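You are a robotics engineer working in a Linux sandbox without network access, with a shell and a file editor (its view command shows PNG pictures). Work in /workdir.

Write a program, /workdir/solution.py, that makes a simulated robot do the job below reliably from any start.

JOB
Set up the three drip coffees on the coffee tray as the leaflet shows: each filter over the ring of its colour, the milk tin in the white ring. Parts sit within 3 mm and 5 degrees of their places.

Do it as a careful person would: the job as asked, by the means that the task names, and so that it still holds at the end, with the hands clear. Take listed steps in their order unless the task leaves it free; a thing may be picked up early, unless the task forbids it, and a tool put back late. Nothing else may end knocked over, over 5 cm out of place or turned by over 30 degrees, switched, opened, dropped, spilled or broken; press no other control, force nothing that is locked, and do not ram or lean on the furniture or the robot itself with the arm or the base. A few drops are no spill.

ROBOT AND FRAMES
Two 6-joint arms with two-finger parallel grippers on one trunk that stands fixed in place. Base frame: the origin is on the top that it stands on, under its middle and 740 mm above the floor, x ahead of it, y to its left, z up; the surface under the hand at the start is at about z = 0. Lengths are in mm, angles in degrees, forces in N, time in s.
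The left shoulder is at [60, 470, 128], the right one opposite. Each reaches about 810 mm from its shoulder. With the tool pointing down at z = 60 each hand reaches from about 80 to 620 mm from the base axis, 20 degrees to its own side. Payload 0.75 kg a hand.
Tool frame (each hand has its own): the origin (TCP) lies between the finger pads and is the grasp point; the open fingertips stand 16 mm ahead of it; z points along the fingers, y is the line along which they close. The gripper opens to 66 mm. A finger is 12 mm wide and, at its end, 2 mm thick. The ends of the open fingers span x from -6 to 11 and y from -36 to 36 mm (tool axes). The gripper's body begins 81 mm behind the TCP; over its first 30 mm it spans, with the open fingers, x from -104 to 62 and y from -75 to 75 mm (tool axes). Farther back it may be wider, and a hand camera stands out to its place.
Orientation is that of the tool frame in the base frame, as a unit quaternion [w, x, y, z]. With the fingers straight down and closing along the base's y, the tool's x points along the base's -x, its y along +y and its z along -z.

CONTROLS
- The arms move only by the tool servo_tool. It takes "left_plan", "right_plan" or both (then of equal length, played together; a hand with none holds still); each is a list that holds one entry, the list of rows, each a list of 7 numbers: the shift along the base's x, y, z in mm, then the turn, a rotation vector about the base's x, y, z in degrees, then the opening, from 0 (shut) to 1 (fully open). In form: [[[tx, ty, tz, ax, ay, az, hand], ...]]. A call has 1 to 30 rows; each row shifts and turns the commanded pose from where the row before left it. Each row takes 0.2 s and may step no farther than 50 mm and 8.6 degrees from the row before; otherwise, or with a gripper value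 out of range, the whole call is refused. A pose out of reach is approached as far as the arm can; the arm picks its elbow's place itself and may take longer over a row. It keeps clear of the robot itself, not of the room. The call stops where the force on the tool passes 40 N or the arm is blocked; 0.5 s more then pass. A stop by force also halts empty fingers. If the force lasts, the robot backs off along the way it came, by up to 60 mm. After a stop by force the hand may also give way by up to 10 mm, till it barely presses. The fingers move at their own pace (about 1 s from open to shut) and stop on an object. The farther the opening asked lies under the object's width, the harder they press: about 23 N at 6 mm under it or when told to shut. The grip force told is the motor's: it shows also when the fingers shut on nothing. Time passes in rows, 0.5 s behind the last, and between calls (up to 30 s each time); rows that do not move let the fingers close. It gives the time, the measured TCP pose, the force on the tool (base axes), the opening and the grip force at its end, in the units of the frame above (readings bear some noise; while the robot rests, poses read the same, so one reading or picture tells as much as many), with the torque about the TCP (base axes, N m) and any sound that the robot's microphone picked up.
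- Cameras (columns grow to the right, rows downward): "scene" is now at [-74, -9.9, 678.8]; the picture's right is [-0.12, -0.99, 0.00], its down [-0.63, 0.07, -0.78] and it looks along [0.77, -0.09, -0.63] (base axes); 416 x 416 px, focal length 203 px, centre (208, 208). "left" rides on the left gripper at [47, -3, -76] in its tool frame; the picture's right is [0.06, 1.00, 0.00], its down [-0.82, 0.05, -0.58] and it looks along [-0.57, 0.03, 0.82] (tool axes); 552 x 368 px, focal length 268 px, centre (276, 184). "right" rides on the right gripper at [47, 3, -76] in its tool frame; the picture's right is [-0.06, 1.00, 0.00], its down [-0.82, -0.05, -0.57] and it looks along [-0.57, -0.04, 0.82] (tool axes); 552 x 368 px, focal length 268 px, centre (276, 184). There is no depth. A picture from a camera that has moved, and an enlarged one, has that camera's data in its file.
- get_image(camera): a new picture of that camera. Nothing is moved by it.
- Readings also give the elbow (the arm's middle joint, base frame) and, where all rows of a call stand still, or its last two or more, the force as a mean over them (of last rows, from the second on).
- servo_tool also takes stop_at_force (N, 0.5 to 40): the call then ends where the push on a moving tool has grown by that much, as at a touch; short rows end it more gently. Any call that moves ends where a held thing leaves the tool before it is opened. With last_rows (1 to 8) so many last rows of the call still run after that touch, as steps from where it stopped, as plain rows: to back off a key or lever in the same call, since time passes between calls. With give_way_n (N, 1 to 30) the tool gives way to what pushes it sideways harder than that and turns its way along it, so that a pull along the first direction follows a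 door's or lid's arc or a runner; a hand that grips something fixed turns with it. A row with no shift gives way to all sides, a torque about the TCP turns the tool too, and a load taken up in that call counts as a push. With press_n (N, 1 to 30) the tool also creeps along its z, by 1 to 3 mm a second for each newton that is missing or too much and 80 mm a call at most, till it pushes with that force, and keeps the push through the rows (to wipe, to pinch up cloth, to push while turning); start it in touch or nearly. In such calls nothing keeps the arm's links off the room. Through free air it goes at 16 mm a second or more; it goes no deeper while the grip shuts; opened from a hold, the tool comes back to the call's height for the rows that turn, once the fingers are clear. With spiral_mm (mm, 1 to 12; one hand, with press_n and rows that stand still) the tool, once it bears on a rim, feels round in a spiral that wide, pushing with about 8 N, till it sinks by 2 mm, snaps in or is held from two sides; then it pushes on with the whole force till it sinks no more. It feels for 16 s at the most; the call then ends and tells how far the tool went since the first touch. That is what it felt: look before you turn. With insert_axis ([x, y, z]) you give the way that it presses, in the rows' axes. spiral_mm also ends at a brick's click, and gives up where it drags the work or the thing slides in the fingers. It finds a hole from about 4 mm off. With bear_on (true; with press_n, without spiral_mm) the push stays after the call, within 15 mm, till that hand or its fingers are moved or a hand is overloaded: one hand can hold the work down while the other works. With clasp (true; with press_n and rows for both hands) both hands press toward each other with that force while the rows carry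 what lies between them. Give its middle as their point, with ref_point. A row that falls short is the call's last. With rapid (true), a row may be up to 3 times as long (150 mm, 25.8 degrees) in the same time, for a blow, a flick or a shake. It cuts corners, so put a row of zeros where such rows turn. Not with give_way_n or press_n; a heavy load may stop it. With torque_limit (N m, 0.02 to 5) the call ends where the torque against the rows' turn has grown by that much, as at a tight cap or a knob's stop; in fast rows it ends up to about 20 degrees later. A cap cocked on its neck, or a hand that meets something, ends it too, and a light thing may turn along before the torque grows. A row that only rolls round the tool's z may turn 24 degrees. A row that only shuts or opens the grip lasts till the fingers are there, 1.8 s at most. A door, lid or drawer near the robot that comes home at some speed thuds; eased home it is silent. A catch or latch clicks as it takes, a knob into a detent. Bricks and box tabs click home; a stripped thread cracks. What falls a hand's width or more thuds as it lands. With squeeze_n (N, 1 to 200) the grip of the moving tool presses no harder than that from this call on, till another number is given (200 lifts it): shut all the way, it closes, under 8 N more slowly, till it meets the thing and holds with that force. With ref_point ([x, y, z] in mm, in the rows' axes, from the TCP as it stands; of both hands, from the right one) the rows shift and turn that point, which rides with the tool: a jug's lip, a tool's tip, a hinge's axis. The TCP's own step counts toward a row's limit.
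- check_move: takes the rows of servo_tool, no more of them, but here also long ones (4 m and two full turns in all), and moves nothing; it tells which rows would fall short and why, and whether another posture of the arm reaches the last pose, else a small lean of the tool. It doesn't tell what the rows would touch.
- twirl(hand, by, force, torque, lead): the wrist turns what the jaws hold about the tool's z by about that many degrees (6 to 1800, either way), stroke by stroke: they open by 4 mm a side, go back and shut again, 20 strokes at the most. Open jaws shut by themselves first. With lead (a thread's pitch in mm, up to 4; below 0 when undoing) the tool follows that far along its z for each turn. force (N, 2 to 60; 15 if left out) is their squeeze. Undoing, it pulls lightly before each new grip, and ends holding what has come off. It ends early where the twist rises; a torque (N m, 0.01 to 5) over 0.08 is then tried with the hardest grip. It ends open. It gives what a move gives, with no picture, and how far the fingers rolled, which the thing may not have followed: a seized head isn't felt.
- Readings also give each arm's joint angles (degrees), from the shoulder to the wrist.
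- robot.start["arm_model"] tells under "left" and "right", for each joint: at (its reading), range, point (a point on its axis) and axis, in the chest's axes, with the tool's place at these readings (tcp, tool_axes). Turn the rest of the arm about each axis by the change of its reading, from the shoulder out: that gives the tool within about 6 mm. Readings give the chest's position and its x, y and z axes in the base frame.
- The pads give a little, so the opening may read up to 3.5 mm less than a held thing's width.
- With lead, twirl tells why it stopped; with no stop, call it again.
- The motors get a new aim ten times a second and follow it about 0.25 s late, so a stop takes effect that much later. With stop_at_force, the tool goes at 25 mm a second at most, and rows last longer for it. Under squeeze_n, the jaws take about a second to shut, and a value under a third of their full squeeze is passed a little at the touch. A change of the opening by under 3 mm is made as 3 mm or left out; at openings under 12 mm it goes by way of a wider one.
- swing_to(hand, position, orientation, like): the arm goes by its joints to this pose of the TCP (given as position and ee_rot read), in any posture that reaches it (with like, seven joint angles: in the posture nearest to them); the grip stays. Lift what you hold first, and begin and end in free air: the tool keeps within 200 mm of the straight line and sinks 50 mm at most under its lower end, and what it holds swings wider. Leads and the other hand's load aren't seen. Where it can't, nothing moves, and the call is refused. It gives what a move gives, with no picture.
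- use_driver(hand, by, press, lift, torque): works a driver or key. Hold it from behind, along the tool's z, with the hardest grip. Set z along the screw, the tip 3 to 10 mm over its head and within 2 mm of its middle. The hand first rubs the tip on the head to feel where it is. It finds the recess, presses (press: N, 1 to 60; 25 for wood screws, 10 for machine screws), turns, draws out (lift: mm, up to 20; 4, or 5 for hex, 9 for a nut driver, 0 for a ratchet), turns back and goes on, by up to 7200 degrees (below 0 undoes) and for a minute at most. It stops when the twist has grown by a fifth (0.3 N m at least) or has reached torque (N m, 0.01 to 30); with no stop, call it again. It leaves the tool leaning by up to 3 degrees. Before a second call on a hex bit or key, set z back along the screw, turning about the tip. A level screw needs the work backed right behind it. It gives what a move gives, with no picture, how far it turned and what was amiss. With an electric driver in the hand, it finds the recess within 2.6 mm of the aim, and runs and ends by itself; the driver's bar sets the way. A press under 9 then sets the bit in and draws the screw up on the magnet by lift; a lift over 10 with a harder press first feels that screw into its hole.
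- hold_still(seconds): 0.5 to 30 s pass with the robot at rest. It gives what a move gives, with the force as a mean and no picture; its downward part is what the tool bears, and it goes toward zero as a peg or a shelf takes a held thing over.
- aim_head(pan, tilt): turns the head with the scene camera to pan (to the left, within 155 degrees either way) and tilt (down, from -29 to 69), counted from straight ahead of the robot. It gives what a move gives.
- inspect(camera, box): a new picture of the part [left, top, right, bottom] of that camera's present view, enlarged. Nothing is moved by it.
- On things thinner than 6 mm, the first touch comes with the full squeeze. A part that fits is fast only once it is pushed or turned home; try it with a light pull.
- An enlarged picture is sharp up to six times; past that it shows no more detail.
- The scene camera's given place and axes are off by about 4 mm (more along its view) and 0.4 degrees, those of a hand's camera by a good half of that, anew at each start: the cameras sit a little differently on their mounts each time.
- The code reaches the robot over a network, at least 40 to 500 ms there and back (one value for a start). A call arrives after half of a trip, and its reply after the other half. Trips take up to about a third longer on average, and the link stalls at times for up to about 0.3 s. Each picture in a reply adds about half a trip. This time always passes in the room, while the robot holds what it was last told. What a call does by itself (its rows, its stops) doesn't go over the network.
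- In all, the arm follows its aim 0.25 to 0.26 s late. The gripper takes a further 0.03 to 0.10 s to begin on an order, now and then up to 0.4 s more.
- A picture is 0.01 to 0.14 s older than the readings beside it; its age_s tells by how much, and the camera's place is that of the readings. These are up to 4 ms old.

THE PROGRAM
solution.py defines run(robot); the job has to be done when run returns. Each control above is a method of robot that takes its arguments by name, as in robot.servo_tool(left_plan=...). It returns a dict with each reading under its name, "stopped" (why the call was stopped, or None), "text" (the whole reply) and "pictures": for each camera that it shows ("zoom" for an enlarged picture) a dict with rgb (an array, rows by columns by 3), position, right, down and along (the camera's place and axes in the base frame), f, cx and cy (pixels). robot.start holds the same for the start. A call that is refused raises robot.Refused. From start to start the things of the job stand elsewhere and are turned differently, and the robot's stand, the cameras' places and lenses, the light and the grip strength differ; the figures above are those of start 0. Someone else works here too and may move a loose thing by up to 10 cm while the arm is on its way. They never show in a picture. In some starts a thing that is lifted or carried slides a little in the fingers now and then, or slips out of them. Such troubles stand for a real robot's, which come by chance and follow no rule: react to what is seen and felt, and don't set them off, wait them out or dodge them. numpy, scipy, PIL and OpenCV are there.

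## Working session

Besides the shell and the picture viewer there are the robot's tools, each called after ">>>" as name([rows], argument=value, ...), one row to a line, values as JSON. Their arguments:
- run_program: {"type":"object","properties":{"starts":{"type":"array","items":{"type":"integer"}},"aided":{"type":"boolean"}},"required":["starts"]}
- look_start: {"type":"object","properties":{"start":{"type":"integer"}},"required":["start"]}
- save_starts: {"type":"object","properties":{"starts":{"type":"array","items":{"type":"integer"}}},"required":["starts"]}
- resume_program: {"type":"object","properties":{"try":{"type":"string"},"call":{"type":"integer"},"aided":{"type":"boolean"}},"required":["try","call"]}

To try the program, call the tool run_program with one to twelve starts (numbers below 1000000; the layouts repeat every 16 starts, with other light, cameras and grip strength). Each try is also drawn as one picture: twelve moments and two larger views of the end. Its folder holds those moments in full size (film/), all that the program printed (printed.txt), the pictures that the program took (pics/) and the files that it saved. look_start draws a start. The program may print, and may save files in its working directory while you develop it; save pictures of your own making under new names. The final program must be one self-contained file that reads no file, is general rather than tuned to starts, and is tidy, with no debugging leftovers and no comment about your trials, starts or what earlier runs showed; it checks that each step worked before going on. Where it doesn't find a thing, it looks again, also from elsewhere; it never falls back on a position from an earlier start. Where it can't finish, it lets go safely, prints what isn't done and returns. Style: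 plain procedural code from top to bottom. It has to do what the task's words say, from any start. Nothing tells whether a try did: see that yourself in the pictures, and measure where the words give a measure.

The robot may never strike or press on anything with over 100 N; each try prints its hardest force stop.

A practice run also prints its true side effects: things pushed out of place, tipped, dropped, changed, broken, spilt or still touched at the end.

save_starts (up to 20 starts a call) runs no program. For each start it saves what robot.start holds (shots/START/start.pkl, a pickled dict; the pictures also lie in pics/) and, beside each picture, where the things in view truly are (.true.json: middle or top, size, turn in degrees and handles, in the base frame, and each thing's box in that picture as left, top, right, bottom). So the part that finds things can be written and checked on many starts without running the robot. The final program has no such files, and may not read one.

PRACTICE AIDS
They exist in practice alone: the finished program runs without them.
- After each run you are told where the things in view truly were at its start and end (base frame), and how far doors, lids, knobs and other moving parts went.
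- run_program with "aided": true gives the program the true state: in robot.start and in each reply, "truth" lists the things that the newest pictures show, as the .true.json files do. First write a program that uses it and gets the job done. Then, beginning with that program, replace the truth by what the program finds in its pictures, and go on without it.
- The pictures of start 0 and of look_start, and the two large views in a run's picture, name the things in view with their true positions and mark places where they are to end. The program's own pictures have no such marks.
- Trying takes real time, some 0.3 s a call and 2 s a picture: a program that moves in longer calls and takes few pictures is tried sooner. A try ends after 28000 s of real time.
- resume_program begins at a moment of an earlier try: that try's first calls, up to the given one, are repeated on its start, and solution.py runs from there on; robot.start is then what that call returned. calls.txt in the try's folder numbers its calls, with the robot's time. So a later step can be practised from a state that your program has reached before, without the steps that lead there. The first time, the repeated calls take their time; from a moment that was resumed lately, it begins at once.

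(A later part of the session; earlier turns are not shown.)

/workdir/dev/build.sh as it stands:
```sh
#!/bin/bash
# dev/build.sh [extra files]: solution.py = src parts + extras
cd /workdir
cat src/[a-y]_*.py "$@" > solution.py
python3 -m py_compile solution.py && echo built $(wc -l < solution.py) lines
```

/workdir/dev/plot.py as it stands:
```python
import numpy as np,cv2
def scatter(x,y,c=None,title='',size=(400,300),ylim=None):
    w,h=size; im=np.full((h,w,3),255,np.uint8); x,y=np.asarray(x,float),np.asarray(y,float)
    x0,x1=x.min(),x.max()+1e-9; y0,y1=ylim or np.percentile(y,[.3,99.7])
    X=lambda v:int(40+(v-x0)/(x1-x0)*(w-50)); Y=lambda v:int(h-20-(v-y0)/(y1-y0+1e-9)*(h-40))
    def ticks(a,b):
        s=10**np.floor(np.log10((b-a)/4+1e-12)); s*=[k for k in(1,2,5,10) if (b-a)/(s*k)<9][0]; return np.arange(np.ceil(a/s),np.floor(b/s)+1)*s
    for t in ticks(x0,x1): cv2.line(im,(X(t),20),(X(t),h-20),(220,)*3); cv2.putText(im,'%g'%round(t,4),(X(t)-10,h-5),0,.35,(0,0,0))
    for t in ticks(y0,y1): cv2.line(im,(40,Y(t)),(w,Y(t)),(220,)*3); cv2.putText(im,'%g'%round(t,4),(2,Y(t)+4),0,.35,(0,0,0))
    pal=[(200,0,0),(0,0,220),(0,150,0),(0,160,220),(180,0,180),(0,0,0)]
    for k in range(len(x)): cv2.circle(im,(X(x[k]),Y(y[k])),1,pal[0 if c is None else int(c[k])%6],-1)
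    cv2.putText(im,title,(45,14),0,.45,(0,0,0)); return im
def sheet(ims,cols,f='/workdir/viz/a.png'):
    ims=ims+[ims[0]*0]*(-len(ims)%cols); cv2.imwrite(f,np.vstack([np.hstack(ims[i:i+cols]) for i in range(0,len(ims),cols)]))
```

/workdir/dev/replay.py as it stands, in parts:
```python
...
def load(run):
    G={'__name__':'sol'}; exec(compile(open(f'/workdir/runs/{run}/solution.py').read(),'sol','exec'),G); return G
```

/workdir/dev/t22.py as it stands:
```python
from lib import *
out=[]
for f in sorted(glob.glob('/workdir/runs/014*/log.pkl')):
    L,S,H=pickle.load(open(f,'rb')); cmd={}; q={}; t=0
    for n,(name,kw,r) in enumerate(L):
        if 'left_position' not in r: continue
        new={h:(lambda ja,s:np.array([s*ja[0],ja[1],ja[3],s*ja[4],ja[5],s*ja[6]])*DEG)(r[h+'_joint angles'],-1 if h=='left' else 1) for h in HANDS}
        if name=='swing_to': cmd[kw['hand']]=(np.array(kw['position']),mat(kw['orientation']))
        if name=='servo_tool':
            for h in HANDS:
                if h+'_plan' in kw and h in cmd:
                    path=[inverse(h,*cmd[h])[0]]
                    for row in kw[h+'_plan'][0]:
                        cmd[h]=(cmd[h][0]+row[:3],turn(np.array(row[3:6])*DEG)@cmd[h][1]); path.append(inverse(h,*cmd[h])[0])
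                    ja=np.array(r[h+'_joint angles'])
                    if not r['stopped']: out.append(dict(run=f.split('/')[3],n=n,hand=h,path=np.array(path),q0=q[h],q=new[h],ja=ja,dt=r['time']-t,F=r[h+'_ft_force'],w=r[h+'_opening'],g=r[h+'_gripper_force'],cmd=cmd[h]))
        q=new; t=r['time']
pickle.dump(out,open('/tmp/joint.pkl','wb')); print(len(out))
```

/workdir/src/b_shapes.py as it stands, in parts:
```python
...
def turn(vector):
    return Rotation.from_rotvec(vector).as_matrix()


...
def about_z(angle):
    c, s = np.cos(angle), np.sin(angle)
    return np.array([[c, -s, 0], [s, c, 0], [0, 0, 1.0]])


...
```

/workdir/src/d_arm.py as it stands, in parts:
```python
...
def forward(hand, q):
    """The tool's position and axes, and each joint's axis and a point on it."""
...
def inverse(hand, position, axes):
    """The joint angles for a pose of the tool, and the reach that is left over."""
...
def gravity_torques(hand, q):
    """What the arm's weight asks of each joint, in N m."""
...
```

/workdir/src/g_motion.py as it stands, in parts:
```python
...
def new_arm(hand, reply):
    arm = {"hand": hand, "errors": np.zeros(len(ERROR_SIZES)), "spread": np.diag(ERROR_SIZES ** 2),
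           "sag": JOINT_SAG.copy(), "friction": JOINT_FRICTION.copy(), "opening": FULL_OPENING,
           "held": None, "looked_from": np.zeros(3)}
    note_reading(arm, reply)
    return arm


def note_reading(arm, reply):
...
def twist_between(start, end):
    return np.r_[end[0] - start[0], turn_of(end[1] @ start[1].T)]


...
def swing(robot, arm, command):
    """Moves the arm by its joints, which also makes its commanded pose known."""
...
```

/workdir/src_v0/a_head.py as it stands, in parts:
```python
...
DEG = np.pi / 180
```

View /workdir/viz/a.png

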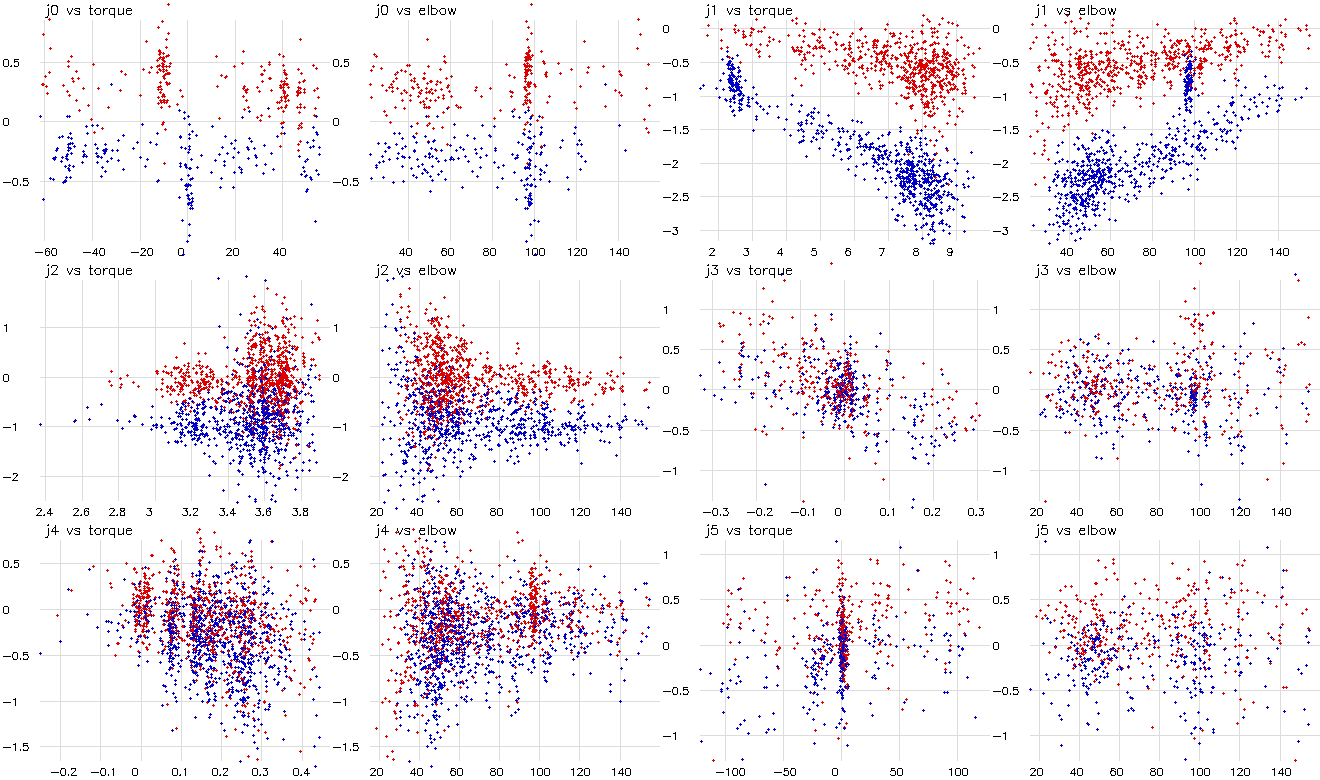

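```bash
cd /workdir/dev; cat > t26.py <<'E'
from lib import *
from plot import *
out=pickle.load(open('/tmp/joint.pkl','rb'))
S=[o for o in out if o['run']=='014_start3' and o['hand']=='right']
for o in S[60:125]:
    e=(o['path'][-1]-o['q'])/DEG; dc=(o['path'][-1]-o['path'][0])/DEG
    print(o['n'],'%2d %.1f'%(len(o['path'])-1,o['dt']),'el%3d'%(o['q'][2]/DEG),'dc',dc,'e',e,'F',o['F'])
E
OMP_NUM_THREADS=1 python3 t26.py | sed 's/  */ /g'
```

```text
199 28 6.5 el 48 dc [ 15.81 34.94 -64.29 -0.15 30.17 -0.39] e [ 0.28 -1.37 0.22 -0.09 -1.03 -0.5 ] F [-4.3, -4.4, -2.9]
200 8 2.3 el 58 dc [-0.2 -0.28 9.97 -0.04 -9.1 0.5 ] e [ 0.09 -0.94 0.29 -0.13 -0.54 -0. ] F [-0.5, 0.1, 0.0]
202 4 1.6 el 59 dc [-0.37 -1.85 1.15 0.08 -1.23 -0.43] e [-0.28 -2.19 -0.06 0.04 -0.26 -0.44] F [4.5, 5.0, -1.1]
203 6 1.8 el 61 dc [-0.03 2.21 2.34 0.04 -2.77 -0.05] e [-0.31 -0.78 0.38 -0.02 -0.63 -0.49] F [-0.3, 0.6, 5.0]
205 2 1.9 el 61 dc [0. 0. 0. 0. 0. 0.] e [-0.31 -0.68 0.28 -0.02 -0.33 -0.49] F [2.3, 2.3, 1.0]
206 9 2.4 el 56 dc [ 0.66 -3.99 -6.5 -0.04 7.97 0.2 ] e [ 0.25 -2.27 -0.51 0.04 -0.36 -0.29] F [0.7, -0.9, -1.1]
208 27 6.4 el 49 dc [-25.67 18.47 -5.76 34.24 -27.59 -59.46] e [-0.12 -0.8 0.53 0.68 -0.76 -0.75] F [0.5, 1.5, 2.7]
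210 7 2.3 el 44 dc [ 1.53 5.04 -6.63 -0.72 0.21 2. ] e [ 0.22 -0.46 -1.2 0.57 -0.05 0.04] F [-5.8, -3.0, -0.6]
211 6 1.8 el 37 dc [ 0.95 4.88 -6.27 -0.75 0.72 1.9 ] e [ 0.26 -0.68 -0.97 0.52 -0.03 -0.06] F [-5.2, -3.1, 0.8]
212 3 1.2 el 36 dc [ 0.03 -0.2 -0.06 0.12 0.04 -0.25] e [ 0.2 -1.18 0.27 0.84 -0.89 -0.51] F [-7.1, -3.3, 0.7]
213 4 1.3 el 38 dc [-0.6 -1.94 1.19 0.17 -0.51 -0.23] e [-0.4 -2.32 -0.25 0.32 -0.1 -0.24] F [8.4, 3.7, -0.3]
214 4 1.5 el 38 dc [-0.04 2.15 -1.09 -0.18 0.41 0.51] e [-0.44 -0.36 -1.33 0.14 0.21 0.28] F [-5.6, -2.0, 0.7]
215 2 1.5 el 37 dc [0. 0. 0. 0. 0. 0.] e [-0.34 -0.96 -0.23 0.34 -0.29 -0.22] F [-2.0, -0.4, 0.0]
216 6 1.9 el 34 dc [ 0.29 -2.28 -2.39 -0.76 2.31 1.78] e [-0.05 -3.04 -0.03 0.27 -0.78 -0.04] F [0.0, 0.2, -1.2]
218 25 5.8 el 71 dc [ 16.11 -29.83 36.93 -31. -17.95 53.43] e [ 0.26 -2.07 -0.1 -0.03 -0.33 0.19] F [4.9, 4.0, 0.9]
219 5 1.6 el 72 dc [-0.29 2.24 1.32 0.11 -1.78 -0.34] e [-0.02 -0.63 0.13 0.49 -0.71 -0.35] F [0.1, 1.4, 1.5]
221 4 1.6 el 73 dc [-0.1 -0.31 0.86 0.11 -1.14 0.1 ] e [-0.12 -1.04 0.09 0.2 -0.65 -0.25] F [2.1, 2.3, 1.6]
222 3 1.2 el 73 dc [-0.25 -1.22 0.03 -0.16 -0.07 -0.22] e [-0.37 -2.06 -0.08 -0.16 -0.51 -0.27] F [3.6, 3.9, -0.1]
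223 3 1.2 el 73 dc [-0. 1.64 -0.93 -0.14 -0.03 0.14] e [-0.37 -0.62 -0.81 0.3 -0.35 -0.23] F [-4.6, -3.5, -0.7]
224 3 1.2 el 73 dc [ 0.21 -1.77 0.93 0.21 0.33 0.01] e [-0.17 -2.19 0.11 0.01 -0.31 -0.23] F [4.4, 3.9, -0.2]
225 3 1.2 el 73 dc [-0.23 1.75 -0.91 -0.16 -0.01 -0.16] e [-0.39 -0.54 -0.79 -0.05 -0.32 -0.29] F [-3.4, -2.0, -0.2]
226 5 1.6 el 74 dc [ 0.51 0.57 2.07 -0.08 -2.05 0.4 ] e [ 0.12 -0.47 0.18 0.07 -0.67 0. ] F [-0.1, -0.5, 0.4]
228 2 1.4 el 74 dc [0. 0. 0. 0. 0. 0.] e [ 0.12 -0.57 0.18 0.17 -0.57 0. ] F [-1.4, -1.1, 3.0]
229 9 2.4 el 80 dc [-0.2 -9.65 5.66 -0.16 2.76 0.05] e [-0.08 -2.02 0.24 -0.09 -0.51 0.05] F [4.2, 3.8, -0.1]
231 28 6.6 el 97 dc [-39.21 -41.34 15.88 -0.19 65.2 0.95] e [-0.39 -0.56 -0.98 -0.18 -0.01 -0.3 ] F [-0.1, 0.4, -2.6]
232 3 1.2 el 97 dc [ 0.3 0.27 0.41 -0.09 -0.12 0.2 ] e [-0.09 -0.29 -0.57 -0.18 -0.13 -0.1 ] F [-0.4, -0.1, 0.7]
257 25 5.7 el100 dc [ 21.06 33.5 3.48 -0.01 -45.6 -0.75] e [-0.03 -0.89 -0.59 -0.09 -0.22 -0.05] F [-0.4, 0.2, 0.5]
259 7 2.3 el102 dc [ 0.41 3.56 1.87 -0.23 -4.58 0.36] e [ 0.28 -0.53 0.17 -0.22 -0.51 0.11] F [0.4, 1.0, 0.9]
260 6 1.8 el102 dc [-0.19 2.49 0.85 -0.11 -3.36 0.01] e [ 0.09 -0.44 0.12 -0.02 -0.47 0.02] F [0.9, 0.1, 1.2]
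261 2 1.6 el102 dc [0. 0. 0. 0. 0. 0.] e [-0.01 -0.44 0.12 -0.02 -0.27 -0.08] F [1.3, -0.2, 7.1]
262 6 1.8 el102 dc [-0.11 -2.87 -1.86 0.15 2.63 -0.12] e [-0.12 -1.61 -0.94 -0.17 0.06 -0.2 ] F [-0.5, -0.4, -2.7]
264 12 3.2 el 91 dc [ -0.04 -6.58 -10.42 0.17 16.81 0.16] e [-0.06 -1.49 -0.96 -0. -0.23 0.16] F [-0.2, 0.3, -2.6]
265 24 5.4 el 56 dc [ 24.94 24.44 -34.22 -0.1 11.42 -0.7 ] e [ 0.08 -0.65 0.03 0.1 -0.21 -0.14] F [1.2, -0.1, 1.6]
267 5 1.9 el 57 dc [ 0.02 0.44 0.88 0.26 -0.84 -0.25] e [ 0. -0.61 0. 0.06 -0.24 -0.2 ] F [1.0, -0.4, 1.7]
268 5 1.6 el 58 dc [-0.02 -0.02 1.86 -0.24 -1.98 0.38] e [-0.02 -0.73 0.56 -0.07 -0.72 0.19] F [0.2, 0.4, 3.0]
270 4 1.7 el 59 dc [-0.09 -1.51 0.09 0.09 -0.12 0.01] e [-0.12 -1.94 0.15 0.01 -0.34 0.2 ] F [4.3, 4.3, 0.5]
272 4 1.7 el 59 dc [ 0.23 1.51 0.29 -0.11 -0.32 -0.01] e [ 0.11 -0.43 0.34 0. -0.26 0.19] F [0.8, 0.6, 7.5]
274 4 1.6 el 60 dc [ 0.09 -2.15 0.93 -0.03 -0.96 0.03] e [ 0.2 -2.08 0.37 -0.03 -0.42 0.22] F [3.9, 4.3, 0.3]
275 2 2.4 el 60 dc [0. 0. 0. 0. 0. 0.] e [ 0.2 -2.08 0.17 -0.03 0.08 0.22] F [3.2, 1.7, 0.4]
276 9 2.5 el 54 dc [-0.07 -2.33 -6.65 -0.06 7.59 -0.11] e [ 0.13 -2.21 -0.58 0.02 -0.32 0.1 ] F [0.1, -0.4, -3.1]
278 27 6.4 el106 dc [-60.73 -18.18 52.18 44.15 -33.39 -64.23] e [-0.5 -0.38 -0.7 0.96 -0.41 -0.93] F [-2.9, 1.4, 0.2]
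279 3 1.2 el106 dc [ 0.31 -0.59 0.4 -0.1 -0.1 0.15] e [-0.19 -0.98 -0.31 0.67 -0.31 -0.38] F [1.9, -0.8, -0.5]
281 7 2.2 el107 dc [ 2.5 3.85 -0.49 1.88 -3.83 -1.39] e [ 0.21 -0.23 -1. 0.95 -0.14 -0.97] F [-3.8, -0.4, 0.2]
282 4 1.4 el106 dc [-0.28 0.03 -0.07 0.2 0.21 -0.2 ] e [-0.06 -0.3 -0.87 0.45 0.18 -0.47] F [-3.1, 1.0, 0.3]
283 6 1.8 el106 dc [ 1.93 2.91 -0.64 1.63 -2.72 -1. ] e [ 0.16 -0.29 -1.01 0.58 -0.04 -0.47] F [-3.2, 0.2, 0.1]
284 3 1.2 el106 dc [-0.63 0.04 -0.09 0.12 0.29 -0.04] e [-0.27 -0.36 -0.9 0.31 -0.05 -0.01] F [-3.2, 0.8, 0.2]
285 2 1.7 el106 dc [0. 0. 0. 0. 0. 0.] e [-0.27 -0.36 -0.8 0.61 0.05 -0.51] F [-2.5, 1.1, -0.7]
286 6 1.7 el104 dc [ 0.27 -2.84 -1.26 -2.41 1.8 3.24] e [-0. -1.79 -0.96 0.2 -0.05 0.23] F [0.2, -0.1, -2.6]
288 14 3.8 el 90 dc [ 0.27 -8.03 -14.21 -10.27 17.17 17.37] e [ 0.17 -1.82 -0.87 0.03 -0.28 0.49] F [0.4, -0.6, -3.2]
289 25 5.6 el 40 dc [ 50.93 30.98 -50.41 -40.06 9.83 54.98] e [ 0.4 -0.55 -1.28 -0.43 0.05 0.37] F [-5.7, -4.9, -2.7]
290 6 1.8 el 46 dc [-0.25 -3.01 7.42 -0.16 -5.27 0.48] e [ 0.06 -2.46 0.24 -0.39 -0.52 0.45] F [7.4, 5.6, 1.0]
292 4 1.6 el 48 dc [ 0.21 -0.38 1.85 -0.09 -1.59 -0.7 ] e [ 0.17 -2.54 0.49 -0.08 -0.82 -0.25] F [6.5, 5.9, 1.0]
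293 5 1.6 el 51 dc [-0.58 -0.29 3.05 -0.09 -2.86 0.69] e [-0.42 -2.53 0.54 0.02 -0.98 0.04] F [6.5, 5.6, 1.6]
295 2 1.4 el 51 dc [0. 0. 0. 0. 0. 0.] e [-0.42 -2.33 0.24 0.02 -0.58 0.04] F [5.9, 5.6, 1.4]
296 9 2.4 el 52 dc [ 1.1 -5.66 1.34 -0.3 4.76 0.34] e [ 0.18 -2.29 0.27 -0.08 -0.51 0.28] F [4.9, 4.9, 1.8]
298 21 5.2 el101 dc [ 15.13 -16.82 48.13 -29.44 -5.74 82.78] e [ 0.21 -1. -0.4 -0.52 0.05 0.36] F [1.1, -0.2, -0.7]
300 7 2.3 el102 dc [-2.29 3.13 1.8 -1.41 -4.37 1.06] e [-0.27 -0.47 0.1 -0.63 -0.02 0.42] F [-0.7, 0.6, 0.6]
301 4 1.3 el102 dc [ 0.59 -1.33 -1.02 -0.2 0.3 0.04] e [ 0.32 -1.5 -0.72 -0.83 0.18 0.46] F [-0.4, -0.7, -2.2]
302 4 1.4 el102 dc [ 0.03 1.34 1.03 -0.2 0.11 -0.17] e [ 0.35 -0.56 0.01 -0.43 -0.01 0.19] F [0.7, -0.6, 1.3]
303 6 1.8 el103 dc [-2.15 2.14 0.62 -1.13 -3.3 0.9 ] e [-0.41 -0.52 0.22 -0.56 -0.31 0.69] F [0.1, 0.6, 0.8]
304 3 1.2 el103 dc [-0.06 -1.26 0.04 -0.04 -0.02 0.14] e [-0.37 -1.68 0.26 -0.59 -0.23 0.63] F [2.1, 2.3, -0.6]
305 2 1.6 el103 dc [0. 0. 0. 0. 0. 0.] e [-0.37 -1.58 0.16 -0.59 -0.13 0.53] F [0.9, 3.1, 0.1]
306 6 1.8 el102 dc [ 0.19 -1.52 -2.15 1.65 2.2 -2.47] e [-0.08 -1.79 -0.79 -0.34 -0.03 0.06] F [-0.6, 0.0, -2.8]
308 13 3.6 el 87 dc [ -0.29 -6.63 -14.88 5.43 18.1 -12.93] e [-0.17 -1.72 -0.97 -0.51 0.06 0.33] F [0.0, -0.3, -3.6]
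309 25 5.6 el 42 dc [ -3.89 29.36 -44.66 42.9 -5.51 -100.57] e [-0.45 -1.16 -0.23 0.59 -0.65 -0.45] F [-4.4, -5.4, -3.1]
```

```bash
cd /workdir; cat > dev/x_exp1.py <<'E'


import pickle
def run(robot):
    log=[]
    arm=new_arm('right',robot.start)
    rows = [[[0, 0, 20, 0, 0, 0, 1]] * 2]
    robot.servo_tool(left_plan=rows, right_plan=rows)
    def go(tag,rows):
        r=robot.servo_tool(right_plan=[rows]); 
        for row in rows: arm['command']=(arm['command'][0]+row[:3],turn(np.array(row[3:6])*DEG)@arm['command'][1])
        note_reading(arm,r); log.append((tag,inverse('right',*arm['command'])[0],np.array(r['right_joint angles']),arm['read'],arm['command'],r['time']))
    def toq(tag,q,n=1,still=0):
        t=twist_between(arm['command'],forward('right',q)[:2])/[1,1,1,DEG,DEG,DEG]
        go(tag,[[*(t/n).tolist(),1]]*n+[[0,0,0,0,0,0,1]]*still)
    for q0 in ([10,30,37,0,85,0],[10,5,75,10,60,0]):
        q=np.array(q0)*DEG
        swing(robot,arm,forward('right',q)[:2])
        for k in range(8): go('still',[[0,0,0,0,0,0,1]])
        for k in range(2):
            r=robot.hold_still(seconds=2); note_reading(arm,r); log.append(('hold',inverse('right',*arm['command'])[0],np.array(r['right_joint angles']),arm['read'],arm['command'],r['time']))
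        for j,step,n in ((0,.1,10),(1,.25,10),(2,.25,10),(4,.2,5)):
            for s in (1,-1):
                for k in range(n):
                    q[j]+=s*step*DEG; toq('j%d'%j,q)
        for k in range(4): go('still4',[[0,0,0,0,0,0,1]]*4)
    pickle.dump(log,open('log.pkl','wb'))
E
dev/build.sh dev/x_exp1.py
```

```text
built 1757 lines
```

>>> run_program(starts=[3], aided=true)

```text
start 3: the program ran to its end; ended at 150 s after 171 calls; force stops 0; side effects: none; picture: runs/015_start3/film.png
truly, at the start (base frame, mm): coffee tray middle [482.0, -20.0, 21.0], turned 90.0 degrees; small drip glass middle [458.0, -447.0, 40.0], turned -160.0 degrees; red drip plate middle [462.0, -307.0, 17.0], turned 85.0 degrees; red filter chamber middle [628.0, 148.0, 39.0], turned 130.0 degrees; coffee press disc middle [552.0, -188.0, 24.0], turned -23.0 degrees; red filter lid middle [649.0, 21.0, 23.0], turned -75.0 degrees; small drip glass middle [369.0, -280.0, 48.0], turned -101.0 degrees; gold drip plate middle [502.0, 139.0, 17.0], turned 90.0 degrees; gold filter chamber middle [397.0, -179.0, 39.0], turned 180.0 degrees; coffee press disc middle [594.0, -275.0, 24.0], turned 144.0 degrees; small drip glass middle [403.0, 211.0, 48.0], turned 3.0 degrees; teal drip plate middle [644.0, -110.0, 17.0], turned 95.0 degrees; teal filter chamber middle [533.0, -436.0, 36.0], turned -94.0 degrees; coffee press disc middle [646.0, 304.0, 24.0], turned -59.0 degrees; teal filter lid middle [502.0, 237.0, 23.0], turned 90.0 degrees; small milk tin middle [331.0, 344.0, 32.0], turned 76.0 degrees
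truly, at the end (base frame, mm): coffee tray middle [482.0, -20.0, 21.0], turned 90.0 degrees; small drip glass middle [458.0, -447.0, 40.0], turned -160.0 degrees; red drip plate middle [462.0, -307.0, 17.0], turned 85.0 degrees; red filter chamber middle [628.0, 148.0, 39.0], turned 130.0 degrees; coffee press disc middle [552.0, -188.0, 24.0], turned -23.0 degrees; red filter lid middle [649.0, 21.0, 23.0], turned -75.0 degrees; small drip glass middle [369.0, -280.0, 48.0], turned -101.0 degrees; gold drip plate middle [502.0, 139.0, 17.0], turned 90.0 degrees; gold filter chamber middle [397.0, -179.0, 39.0], turned 180.0 degrees; coffee press disc middle [594.0, -275.0, 24.0], turned 144.0 degrees; gold filter lid middle [639.0, -429.0, 20.0], turned 115.0 degrees; small drip glass middle [403.0, 211.0, 48.0], turned 3.0 degrees; teal drip plate middle [644.0, -110.0, 17.0], turned 95.0 degrees; teal filter chamber middle [533.0, -436.0, 36.0], turned -94.0 degrees; coffee press disc middle [646.0, 304.0, 24.0], turned -59.0 degrees; teal filter lid middle [502.0, 237.0, 23.0], turned 90.0 degrees
```

```bash
cd /workdir/dev; cat > t27.py <<'E'
from lib import *
from plot import *
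L=pickle.load(open('../runs/015_start3/log.pkl','rb'))
for l in L[:10]+L[80:94]: print(l[0],l[2][[0,1,3,4,5,6]]-l[1]/DEG,l[3][0]-l[4][0])
ims=[]
for h in (L[:84],L[84:]):
    Q=np.array([l[2][[0,1,3,4,5,6]] for l in h]); C=np.array([l[1]/DEG for l in h]); n=np.arange(len(h))
    for j in range(6): ims.append(scatter(np.r_[n,n],np.r_[Q[:,j],C[:,j]],np.r_[n*0,n*0+1],'j%d'%j,(430,220)))
sheet(ims,3)
E
OMP_NUM_THREADS=1 python3 t27.py
```

```text
still [-0.2  0.9  0.3 -0.1  0.8  0.4] [  0.25  -1.95 -12.13]
still [-0.2  0.9  0.3 -0.1  0.8  0.4] [  0.25  -1.75 -12.03]
still [-0.1  0.9  0.2 -0.1  0.8  0.4] [  0.35  -1.65 -11.93]
still [-0.1  0.9  0.2 -0.1  0.8  0.4] [  0.35  -1.65 -11.83]
still [-0.1  1.   0.2 -0.1  0.8  0.4] [  0.45  -1.55 -11.83]
still [-0.1  1.   0.2 -0.1  0.8  0.4] [  0.45  -1.55 -11.73]
still [-0.1  1.   0.1 -0.1  0.8  0.4] [  0.55  -1.45 -11.73]
still [-0.1  1.   0.1 -0.1  0.8  0.4] [  0.55  -1.35 -11.63]
hold [-0.1  1.   0.  -0.1  0.8  0.4] [  0.75  -1.25 -11.53]
hold [-0.1  1.   0.  -0.1  0.8  0.4] [  0.85  -0.85 -11.43]
still4 [ 0.   1.4  0.5  0.1  0.1 -0.2] [  2.65   0.75 -17.03]
still4 [ 0.   1.3  0.5  0.1  0.1 -0.2] [  2.55   0.75 -16.93]
still4 [ 0.   1.3  0.5  0.1  0.1 -0.2] [  2.55   0.75 -16.83]
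still4 [ 0.   1.3  0.5  0.1  0.1 -0.2] [  2.45   0.75 -16.73]
still [ 0.   1.5  0.2 -0.4  0.3  0. ] [  3.65  -0.56 -15.69]
still [ 0.   1.5  0.3 -0.4  0.3  0. ] [  3.55  -0.56 -15.69]
still [ 0.   1.5  0.3 -0.4  0.3  0. ] [  3.55  -0.56 -15.69]
still [ 0.   1.4  0.3 -0.4  0.3  0. ] [  3.45  -0.46 -15.69]
still [ 0.   1.4  0.3 -0.4  0.3  0. ] [  3.35  -0.46 -15.69]
still [ 0.   1.4  0.3 -0.4  0.3  0. ] [  3.35  -0.36 -15.69]
still [ 0.   1.4  0.3 -0.4  0.3  0. ] [  3.35  -0.36 -15.69]
still [ 0.   1.4  0.4 -0.4  0.3  0. ] [  3.25  -0.36 -15.69]
hold [ 0.1  1.3  0.4 -0.4  0.3  0. ] [  3.05  -0.36 -15.59]
hold [ 0.1  1.3  0.4 -0.4  0.2  0. ] [  2.85  -0.26 -15.49]
```

View /workdir/viz/a.png

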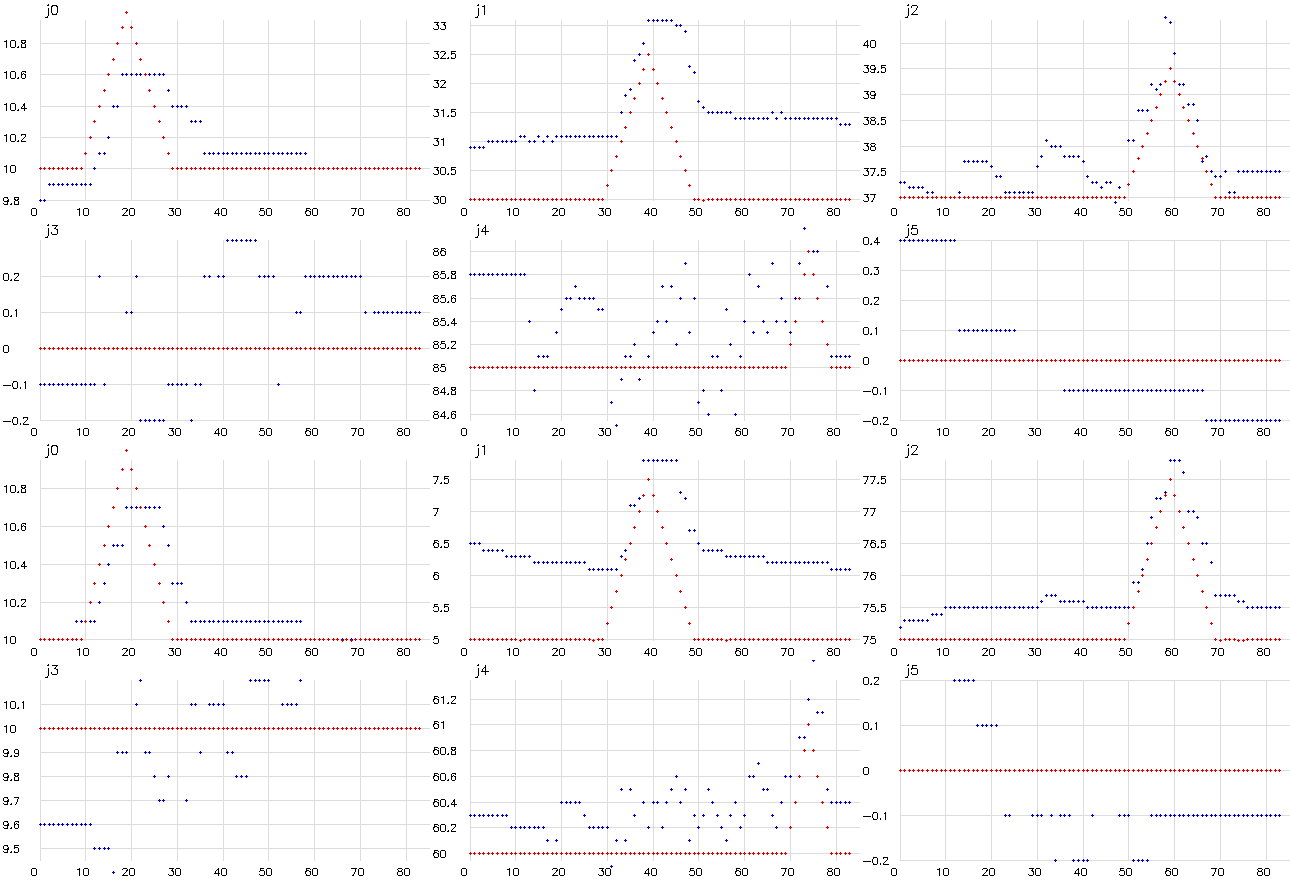

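```bash
cd /workdir/dev; sed -i "s/F=r\[h+'_ft_force'\],/F=r[h+'_ft_force'],T=r[h+'_torque'],/" t22.py; OMP_NUM_THREADS=1 python3 t22.py; cat > t28.py <<'E'
from lib import *
from plot import *
out=pickle.load(open('/tmp/joint.pkl','rb')); ims=[]
def jac(h,q):
    p,R,ax,pt=forward(h,q); return np.c_[np.cross(ax,p-pt),ax].T
for o in out:
    J=jac(o['hand'],o['q']); o['tau']=-J.T@np.r_[np.array(o['F'])/1000,o['T']]; o['G']=gravity_torques(o['hand'],o['q']); o['e']=(o['path'][-1]-o['q'])/DEG
T=np.array([o['tau'] for o in out]); E=np.array([o['e'] for o in out]); Gv=np.array([o['G'] for o in out]); R=E*0
for j in range(6):
    A=np.c_[T[:,j],Gv[:,j],np.ones(len(T))]; c=np.linalg.lstsq(A,E[:,j],rcond=None)[0]; R[:,j]=E[:,j]-A@c; print(j,c,R[:,j].std(),T[:,j].std())
    ims.append(scatter(T[:,j],E[:,j]-c[1]*Gv[:,j],None,'e vs tau j%d'%j,(430,260)))
C=np.array([jac(o['hand'],o['q'])@(r*DEG) for o,r in zip(out,R)]); 
C=np.array([np.r_[c[:3]@about_z(o['q'][0]),c[3:]@about_z(o['q'][0])/DEG] for c,o in zip(C,out)]); print(C.std(0)); print(np.corrcoef(C.T))
for j in range(6):
    s=[k for k,o in enumerate(out) if abs(o['q']-o['q0'])[j]>.3*DEG and len(o['path'])>3]
    ims.append(scatter(Gv[s,j] if 0<j<5 else [out[k]['q'][2]/DEG for k in s],T[s,j],[(out[k]['q']-out[k]['q0'])[j]>0 for k in s],'tau vs G j%d'%j,(430,260)))
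sheet(ims,3)
E
OMP_NUM_THREADS=1 python3 t28.py
```

```text
2920
0 [ 0.23  0.   -0.01] 0.2679631884957679 0.315719761720133
1 [ 0.22 -0.15 -0.13] 0.7341803309105576 0.922925454942445
2 [ 0.31  0.07 -0.69] 0.5558581418565873 1.1113633198319974
3 [ 0.03 -1.65 -0.01] 0.2586540200034325 0.10847290244606554
4 [-0.04 -0.85 -0.07] 0.38658999341317735 0.7963610955997322
5 [ 3.12  0.   -0.  ] 0.324412618900562 0.03281749724939036
[1.37 2.3  7.35 0.16 0.76 0.29]
[[ 1.    0.05  0.15 -0.08 -0.23 -0.04]
 [ 0.05  1.   -0.06  0.02  0.04  0.69]
 [ 0.15 -0.06  1.    0.04 -0.96 -0.02]
 [-0.08  0.02  0.04  1.    0.   -0.09]
 [-0.23  0.04 -0.96  0.    1.    0.02]
 [-0.04  0.69 -0.02 -0.09  0.02  1.  ]]
```

View /workdir/viz/a.png

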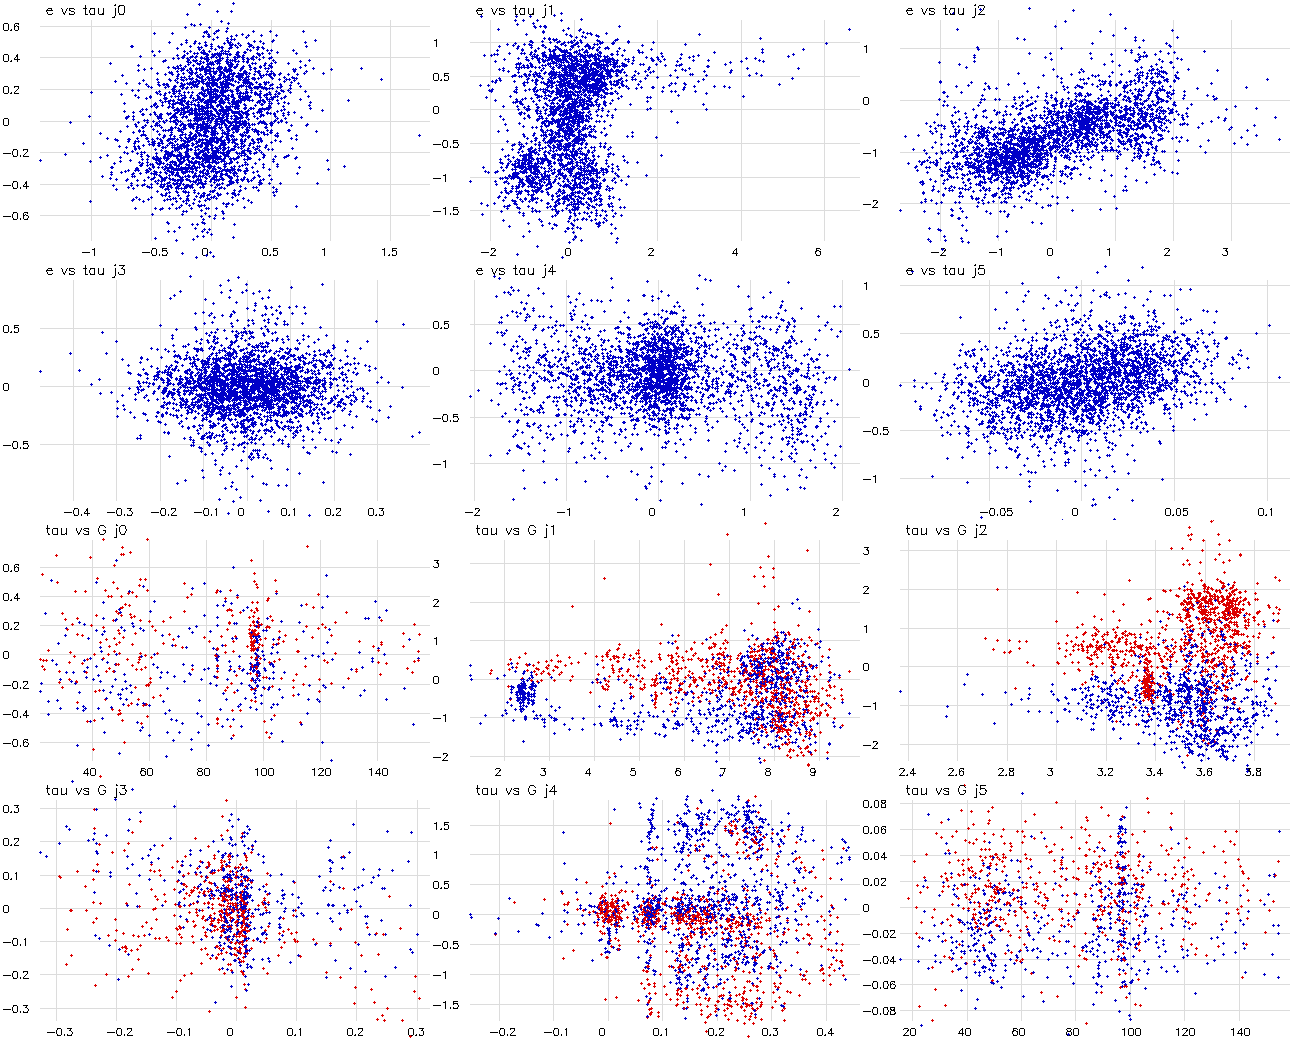

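```bash
cd /workdir/dev; cat > t29.py <<'E'
from lib import *
L=pickle.load(open('../runs/015_start3/log.pkl','rb'))
for h in (L[:84],L[84:]):
  for a,b in zip(h[9:52],h[10:53]):
    Z=about_z(10*DEG); d=twist_between(b[4],b[3]); 
    print(b[0],'cmd step',(b[4][0]-a[4][0])@Z,'tcp step',(b[3][0]-a[3][0])@Z,'lag',d[:3]@Z,d[3:]@Z/DEG,b[2][[0,1,3,4,5,6]]-b[1]/DEG)
  break
E
OMP_NUM_THREADS=1 python3 t29.py | sed 's/  */ /g'
```

```text
j0 cmd step [-0. 1. 0.] tcp step [0. 0. 0.] lag [ 0.69 -1.98 -11.43] [ 0.16 1.78 -0.64] [-0.2 1. -0. -0.1 0.8 0.4]
j0 cmd step [-0. 1. 0.] tcp step [0.02 0.1 0. ] lag [ 0.71 -2.88 -11.43] [ 0.16 1.78 -0.74] [-0.3 1.1 -0. -0.1 0.8 0.4]
j0 cmd step [-0. 1. 0.] tcp step [0.08 1. 0. ] lag [ 0.79 -2.87 -11.43] [ 0.13 1.78 -0.73] [-0.3 1.1 -0. -0.1 0.8 0.4]
j0 cmd step [-0.01 1. 0. ] tcp step [ 0.9 1.67 -0.5 ] lag [ 1.7 -2.2 -11.93] [ 0.23 1.64 -0.33] [-0.3 1. 0.1 0.2 0.4 0.1]
j0 cmd step [-0.01 1. 0. ] tcp step [ 0.93 -0.47 -2.9 ] lag [ 2.64 -3.67 -14.83] [-0. 1.55 -0.48] [-0.4 1. 0.7 -0.1 -0.2 0.1]
j0 cmd step [-0.01 1. 0. ] tcp step [-0.56 0.3 -0.2 ] lag [ 2.09 -4.36 -15.03] [ 0.1 1.76 -0.44] [-0.4 1.1 0.7 -0. 0.1 0.1]
j0 cmd step [-0.01 1. 0. ] tcp step [-0.24 2.07 -0.1 ] lag [ 1.86 -3.29 -15.13] [ 0.07 1.76 -0.43] [-0.3 1. 0.7 0. 0.1 0.1]
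j0 cmd step [-0.01 1. 0. ] tcp step [ 0.25 0.87 -0.1 ] lag [ 2.13 -3.42 -15.23] [ 0.04 1.76 -0.42] [-0.4 1.1 0.7 -0. 0.1 0.1]
j0 cmd step [-0.01 1. 0. ] tcp step [0.01 1.22 0.2 ] lag [ 2.16 -3.2 -15.03] [ 0.12 1.76 -0.38] [-0.3 1. 0.7 -0. 0. 0.1]
j0 cmd step [-0.02 1. 0. ] tcp step [-0.82 0.55 -0.4 ] lag [ 1.36 -3.64 -15.43] [ 0.13 1.98 -0.48] [-0.4 1.1 0.7 0.1 0.3 0.1]
j0 cmd step [ 0.02 -1. 0. ] tcp step [-0.57 0.2 0. ] lag [ 0.77 -2.44 -15.43] [ 0.16 2.23 -0.38] [-0.3 1.1 0.6 0.1 0.5 0.1]
j0 cmd step [ 0.01 -1. 0. ] tcp step [-0.08 0.12 1.4 ] lag [ 0.67 -1.33 -14.03] [ 0.26 2.08 -0.25] [-0.2 1.1 0.4 0.2 0.6 0.1]
j0 cmd step [ 0.01 -1. 0. ] tcp step [-0.03 -1.31 0.1 ] lag [ 0.63 -1.65 -13.93] [-0.19 2.01 -0.26] [-0.1 1.1 0.4 -0.2 0.6 0.1]
j0 cmd step [ 0.01 -1. 0. ] tcp step [-0.02 -0.1 1.5 ] lag [ 0.6 -0.75 -12.43] [-0.21 1.79 -0.16] [ 0. 1.1 0.1 -0.2 0.7 0.1]
j0 cmd step [ 0.01 -1. 0. ] tcp step [0.21 0.06 0.1 ] lag [ 0.8 0.31 -12.33] [-0.22 1.67 -0.07] [ 0.1 1.1 0.1 -0.2 0.6 0.1]
j0 cmd step [ 0.01 -1. 0. ] tcp step [-0.02 -0.1 -0.1 ] lag [ 0.78 1.21 -12.43] [-0.22 1.67 0.03] [ 0.2 1.1 0.1 -0.2 0.6 0.1]
j0 cmd step [ 0.01 -1. 0. ] tcp step [0.03 0.2 0. ] lag [ 0.81 2.41 -12.43] [-0.24 1.68 0.24] [ 0.3 1.1 0.1 -0.2 0.6 0. ]
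j0 cmd step [ 0. -1. 0.] tcp step [ 0.2 -0.03 0.1 ] lag [ 1. 3.37 -12.33] [-0.24 1.68 0.34] [ 0.4 1.1 0.1 -0.2 0.6 -0. ]
j0 cmd step [ 0. -1. 0.] tcp step [ 0.34 -0.97 0. ] lag [ 1.33 3.39 -12.33] [-0.1 1.67 0.36] [ 0.4 1.1 0.1 -0.1 0.5 -0. ]
j0 cmd step [ 0. -1. 0.] tcp step [-0.04 -0.81 -0.3 ] lag [ 1.29 3.58 -12.63] [-0.07 1.66 0.35] [ 0.4 1.1 0.1 -0.1 0.5 0. ]
j1 cmd step [ 0.74 0. -2.5 ] tcp step [ 1.22 -0.01 -1.6 ] lag [ 1.77 3.57 -11.73] [-0.08 1.3 0.35] [ 0.4 0.85 0.6 -0.1 0. 0. ]
j1 cmd step [ 0.73 -0. -2.5 ] tcp step [ 0.57 -0.2 -1.1 ] lag [ 1.61 3.37 -10.33] [-0.08 1.03 0.36] [ 0.4 0.6 0.8 -0.1 -0.3 0. ]
j1 cmd step [ 0.72 0. -2.5 ] tcp step [ 0.28 -0.15 -1.8 ] lag [ 1.17 3.22 -9.63] [-0.04 0.91 0.24] [ 0.4 0.35 1.1 -0.1 -0.5 0. ]
j1 cmd step [ 0.71 -0. -2.5 ] tcp step [-0.38 -0.44 -4. ] lag [ 0.08 2.78 -11.13] [-0.2 1.37 0.19] [ 0.3 0.5 1. -0.2 -0.1 0. ]
j1 cmd step [ 0.7 0. -2.51] tcp step [ 0.43 0.13 -3.3 ] lag [ -0.18 2.91 -11.92] [-0.05 1.58 0.22] [ 0.3 0.55 1. -0.1 0.1 -0. ]
j1 cmd step [ 0.69 0. -2.51] tcp step [ 0.56 -0.3 -0.6 ] lag [ -0.31 2.61 -10.01] [-0.05 1.33 0.22] [ 0.3 0.4 1. -0.1 0.1 0. ]
j1 cmd step [ 0.67 -0. -2.51] tcp step [ 0.95 -0.37 -4.8 ] lag [ -0.04 2.24 -12.29] [0.22 1.65 0.27] [ 0.1 0.65 0.8 0.2 0.2 -0.1 ]
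j1 cmd step [ 0.66 -0. -2.52] tcp step [ 1.22 -0.01 -0.1 ] lag [ 0.52 2.22 -9.88] [0.21 1.17 0.27] [ 0.1 0.5 0.8 0.2 -0.1 -0.1]
j1 cmd step [ 0.65 0. -2.52] tcp step [ 0.43 -0.99 -2.7 ] lag [ 0.3 1.23 -10.06] [-0.1 1.29 0.2 ] [ 0.1 0.45 0.8 0. -0. -0.1 ]
j1 cmd step [ 0.64 -0. -2.52] tcp step [ 0.4 0.54 -3.2 ] lag [ 0.06 1.77 -10.73] [0.16 1.38 0.24] [ 0.1 0.6 0.8 0.2 0.1 -0.1]
j1 cmd step [-0.64 0. 2.52] tcp step [-0.51 -0.01 -0.3 ] lag [ 0.19 1.76 -13.56] [0.17 1.85 0.25] [ 0.1 0.85 0.7 0.2 0.3 -0.1 ]
j1 cmd step [-0.65 -0. 2.52] tcp step [0.05 0.3 1.5 ] lag [ 0.89 2.06 -14.58] [0.18 1.87 0.13] [ 0.1 1.1 0.4 0.3 0.4 -0.1]
j1 cmd step [-0.66 0. 2.52] tcp step [-0.64 -0.19 0.4 ] lag [ 0.91 1.86 -16.69] [0.17 2.35 0.25] [ 0.1 1.35 0.3 0.3 0.7 -0.1 ]
j1 cmd step [-0.67 0. 2.51] tcp step [0.86 0.26 0.6 ] lag [ 2.44 2.12 -18.61] [0.17 2.26 0.13] [ 0.1 1.6 0.3 0.3 0.4 -0.1]
j1 cmd step [-0.69 -0. 2.51] tcp step [-0.94 -0.14 -0.4 ] lag [ 2.19 1.98 -21.52] [0.19 2.74 0.14] [ 0.1 1.85 0.2 0.3 0.7 -0.1 ]
j1 cmd step [-0.7 -0. 2.51] tcp step [ 1.48 -0.26 1.9 ] lag [ 4.37 1.72 -22.13] [0.15 2.52 0.14] [ 0.1 2. 0.3 0.3 0.2 -0.1]
j1 cmd step [-0.71 0. 2.5 ] tcp step [-1.59 0.18 -0.5 ] lag [ 3.48 1.9 -25.13] [0.15 3.13 0.25] [ 0.1 2.25 0.3 0.3 0.6 -0.1 ]
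j1 cmd step [-0.72 -0. 2.5 ] tcp step [-0.64 -0.19 2.3 ] lag [ 3.55 1.71 -25.33] [0.14 3.27 0.24] [ 0.1 2.4 -0.1 0.3 0.9 -0.1]
j1 cmd step [-0.73 0. 2.5 ] tcp step [ 0.24 -0.35 6.1 ] lag [ 4.53 1.36 -21.73] [0.08 2.46 0.13] [ 0.1 2.05 0.2 0.2 0.3 -0.1 ]
j1 cmd step [-0.74 -0. 2.5 ] tcp step [-1.18 0.21 1.2 ] lag [ 4.08 1.57 -23.03] [0.06 2.82 0.25] [ 0.1 2.2 0. 0.2 0.6 -0.1]
j2 cmd step [-0.26 0. -1.61] tcp step [ 0.1 -0.02 0.3 ] lag [ 4.45 1.55 -21.11] [0.05 2.1 0.13] [ 0.1 1.7 0.85 0.2 -0.3 -0.1 ]
j2 cmd step [-0.27 -0. -1.61] tcp step [-0.39 0.07 -0.2 ] lag [ 4.32 1.62 -19.7 ] [0.17 1.98 0.15] [ 0.1 1.6 0.6 0.2 -0.2 -0.1]
j2 cmd step [-0.28 -0. -1.61] tcp step [-0.5 -1.13 -2.7 ] lag [ 4.09 0.49 -20.79] [-0.05 2.08 0.22] [ 0.1 1.5 0.95 -0.1 -0.4 -0.1 ]
```

```bash
cd /workdir/dev
cat > t30.py <<'E'
import pickle
L,S,H=pickle.load(open('../runs/014_start13/log.pkl','rb'))
for n in (405,406,411): print(n,L[n][0],len(L[n][2].get('truth',[])),L[n][2].get('truth',[])[:2])
E
python3 t30.py
```

```text
405 get_image 16 [{'name': 'coffee tray', 'centre': [482.0, -70.0, 21.0], 'size': [205.0, 205.0, 26.0], 'yaw': 90.0, 'tilt': 0, 'foot_top_z': [8.0, 34.0]}, {'name': 'small drip glass', 'centre': [534.0, -122.0, 62.0], 'size': [58.0, 58.0, 80.0], 'yaw': 160.0, 'tilt': 0, 'foot_top_z': [22.0, 102.0]}]
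406 servo_tool 16 [{'name': 'coffee tray', 'centre': [482.0, -70.0, 21.0], 'size': [205.0, 205.0, 26.0], 'yaw': 90.0, 'tilt': 0, 'foot_top_z': [8.0, 34.0]}, {'name': 'small drip glass', 'centre': [534.0, -122.0, 62.0], 'size': [58.0, 58.0, 80.0], 'yaw': 160.0, 'tilt': 0, 'foot_top_z': [22.0, 102.0]}]
411 get_image 16 [{'name': 'coffee tray', 'centre': [482.0, -70.0, 21.0], 'size': [205.0, 205.0, 26.0], 'yaw': 90.0, 'tilt': 0, 'foot_top_z': [8.0, 34.0]}, {'name': 'small drip glass', 'centre': [534.0, -122.0, 62.0], 'size': [58.0, 58.0, 80.0], 'yaw': 160.0, 'tilt': 0, 'foot_top_z': [22.0, 102.0]}]
```

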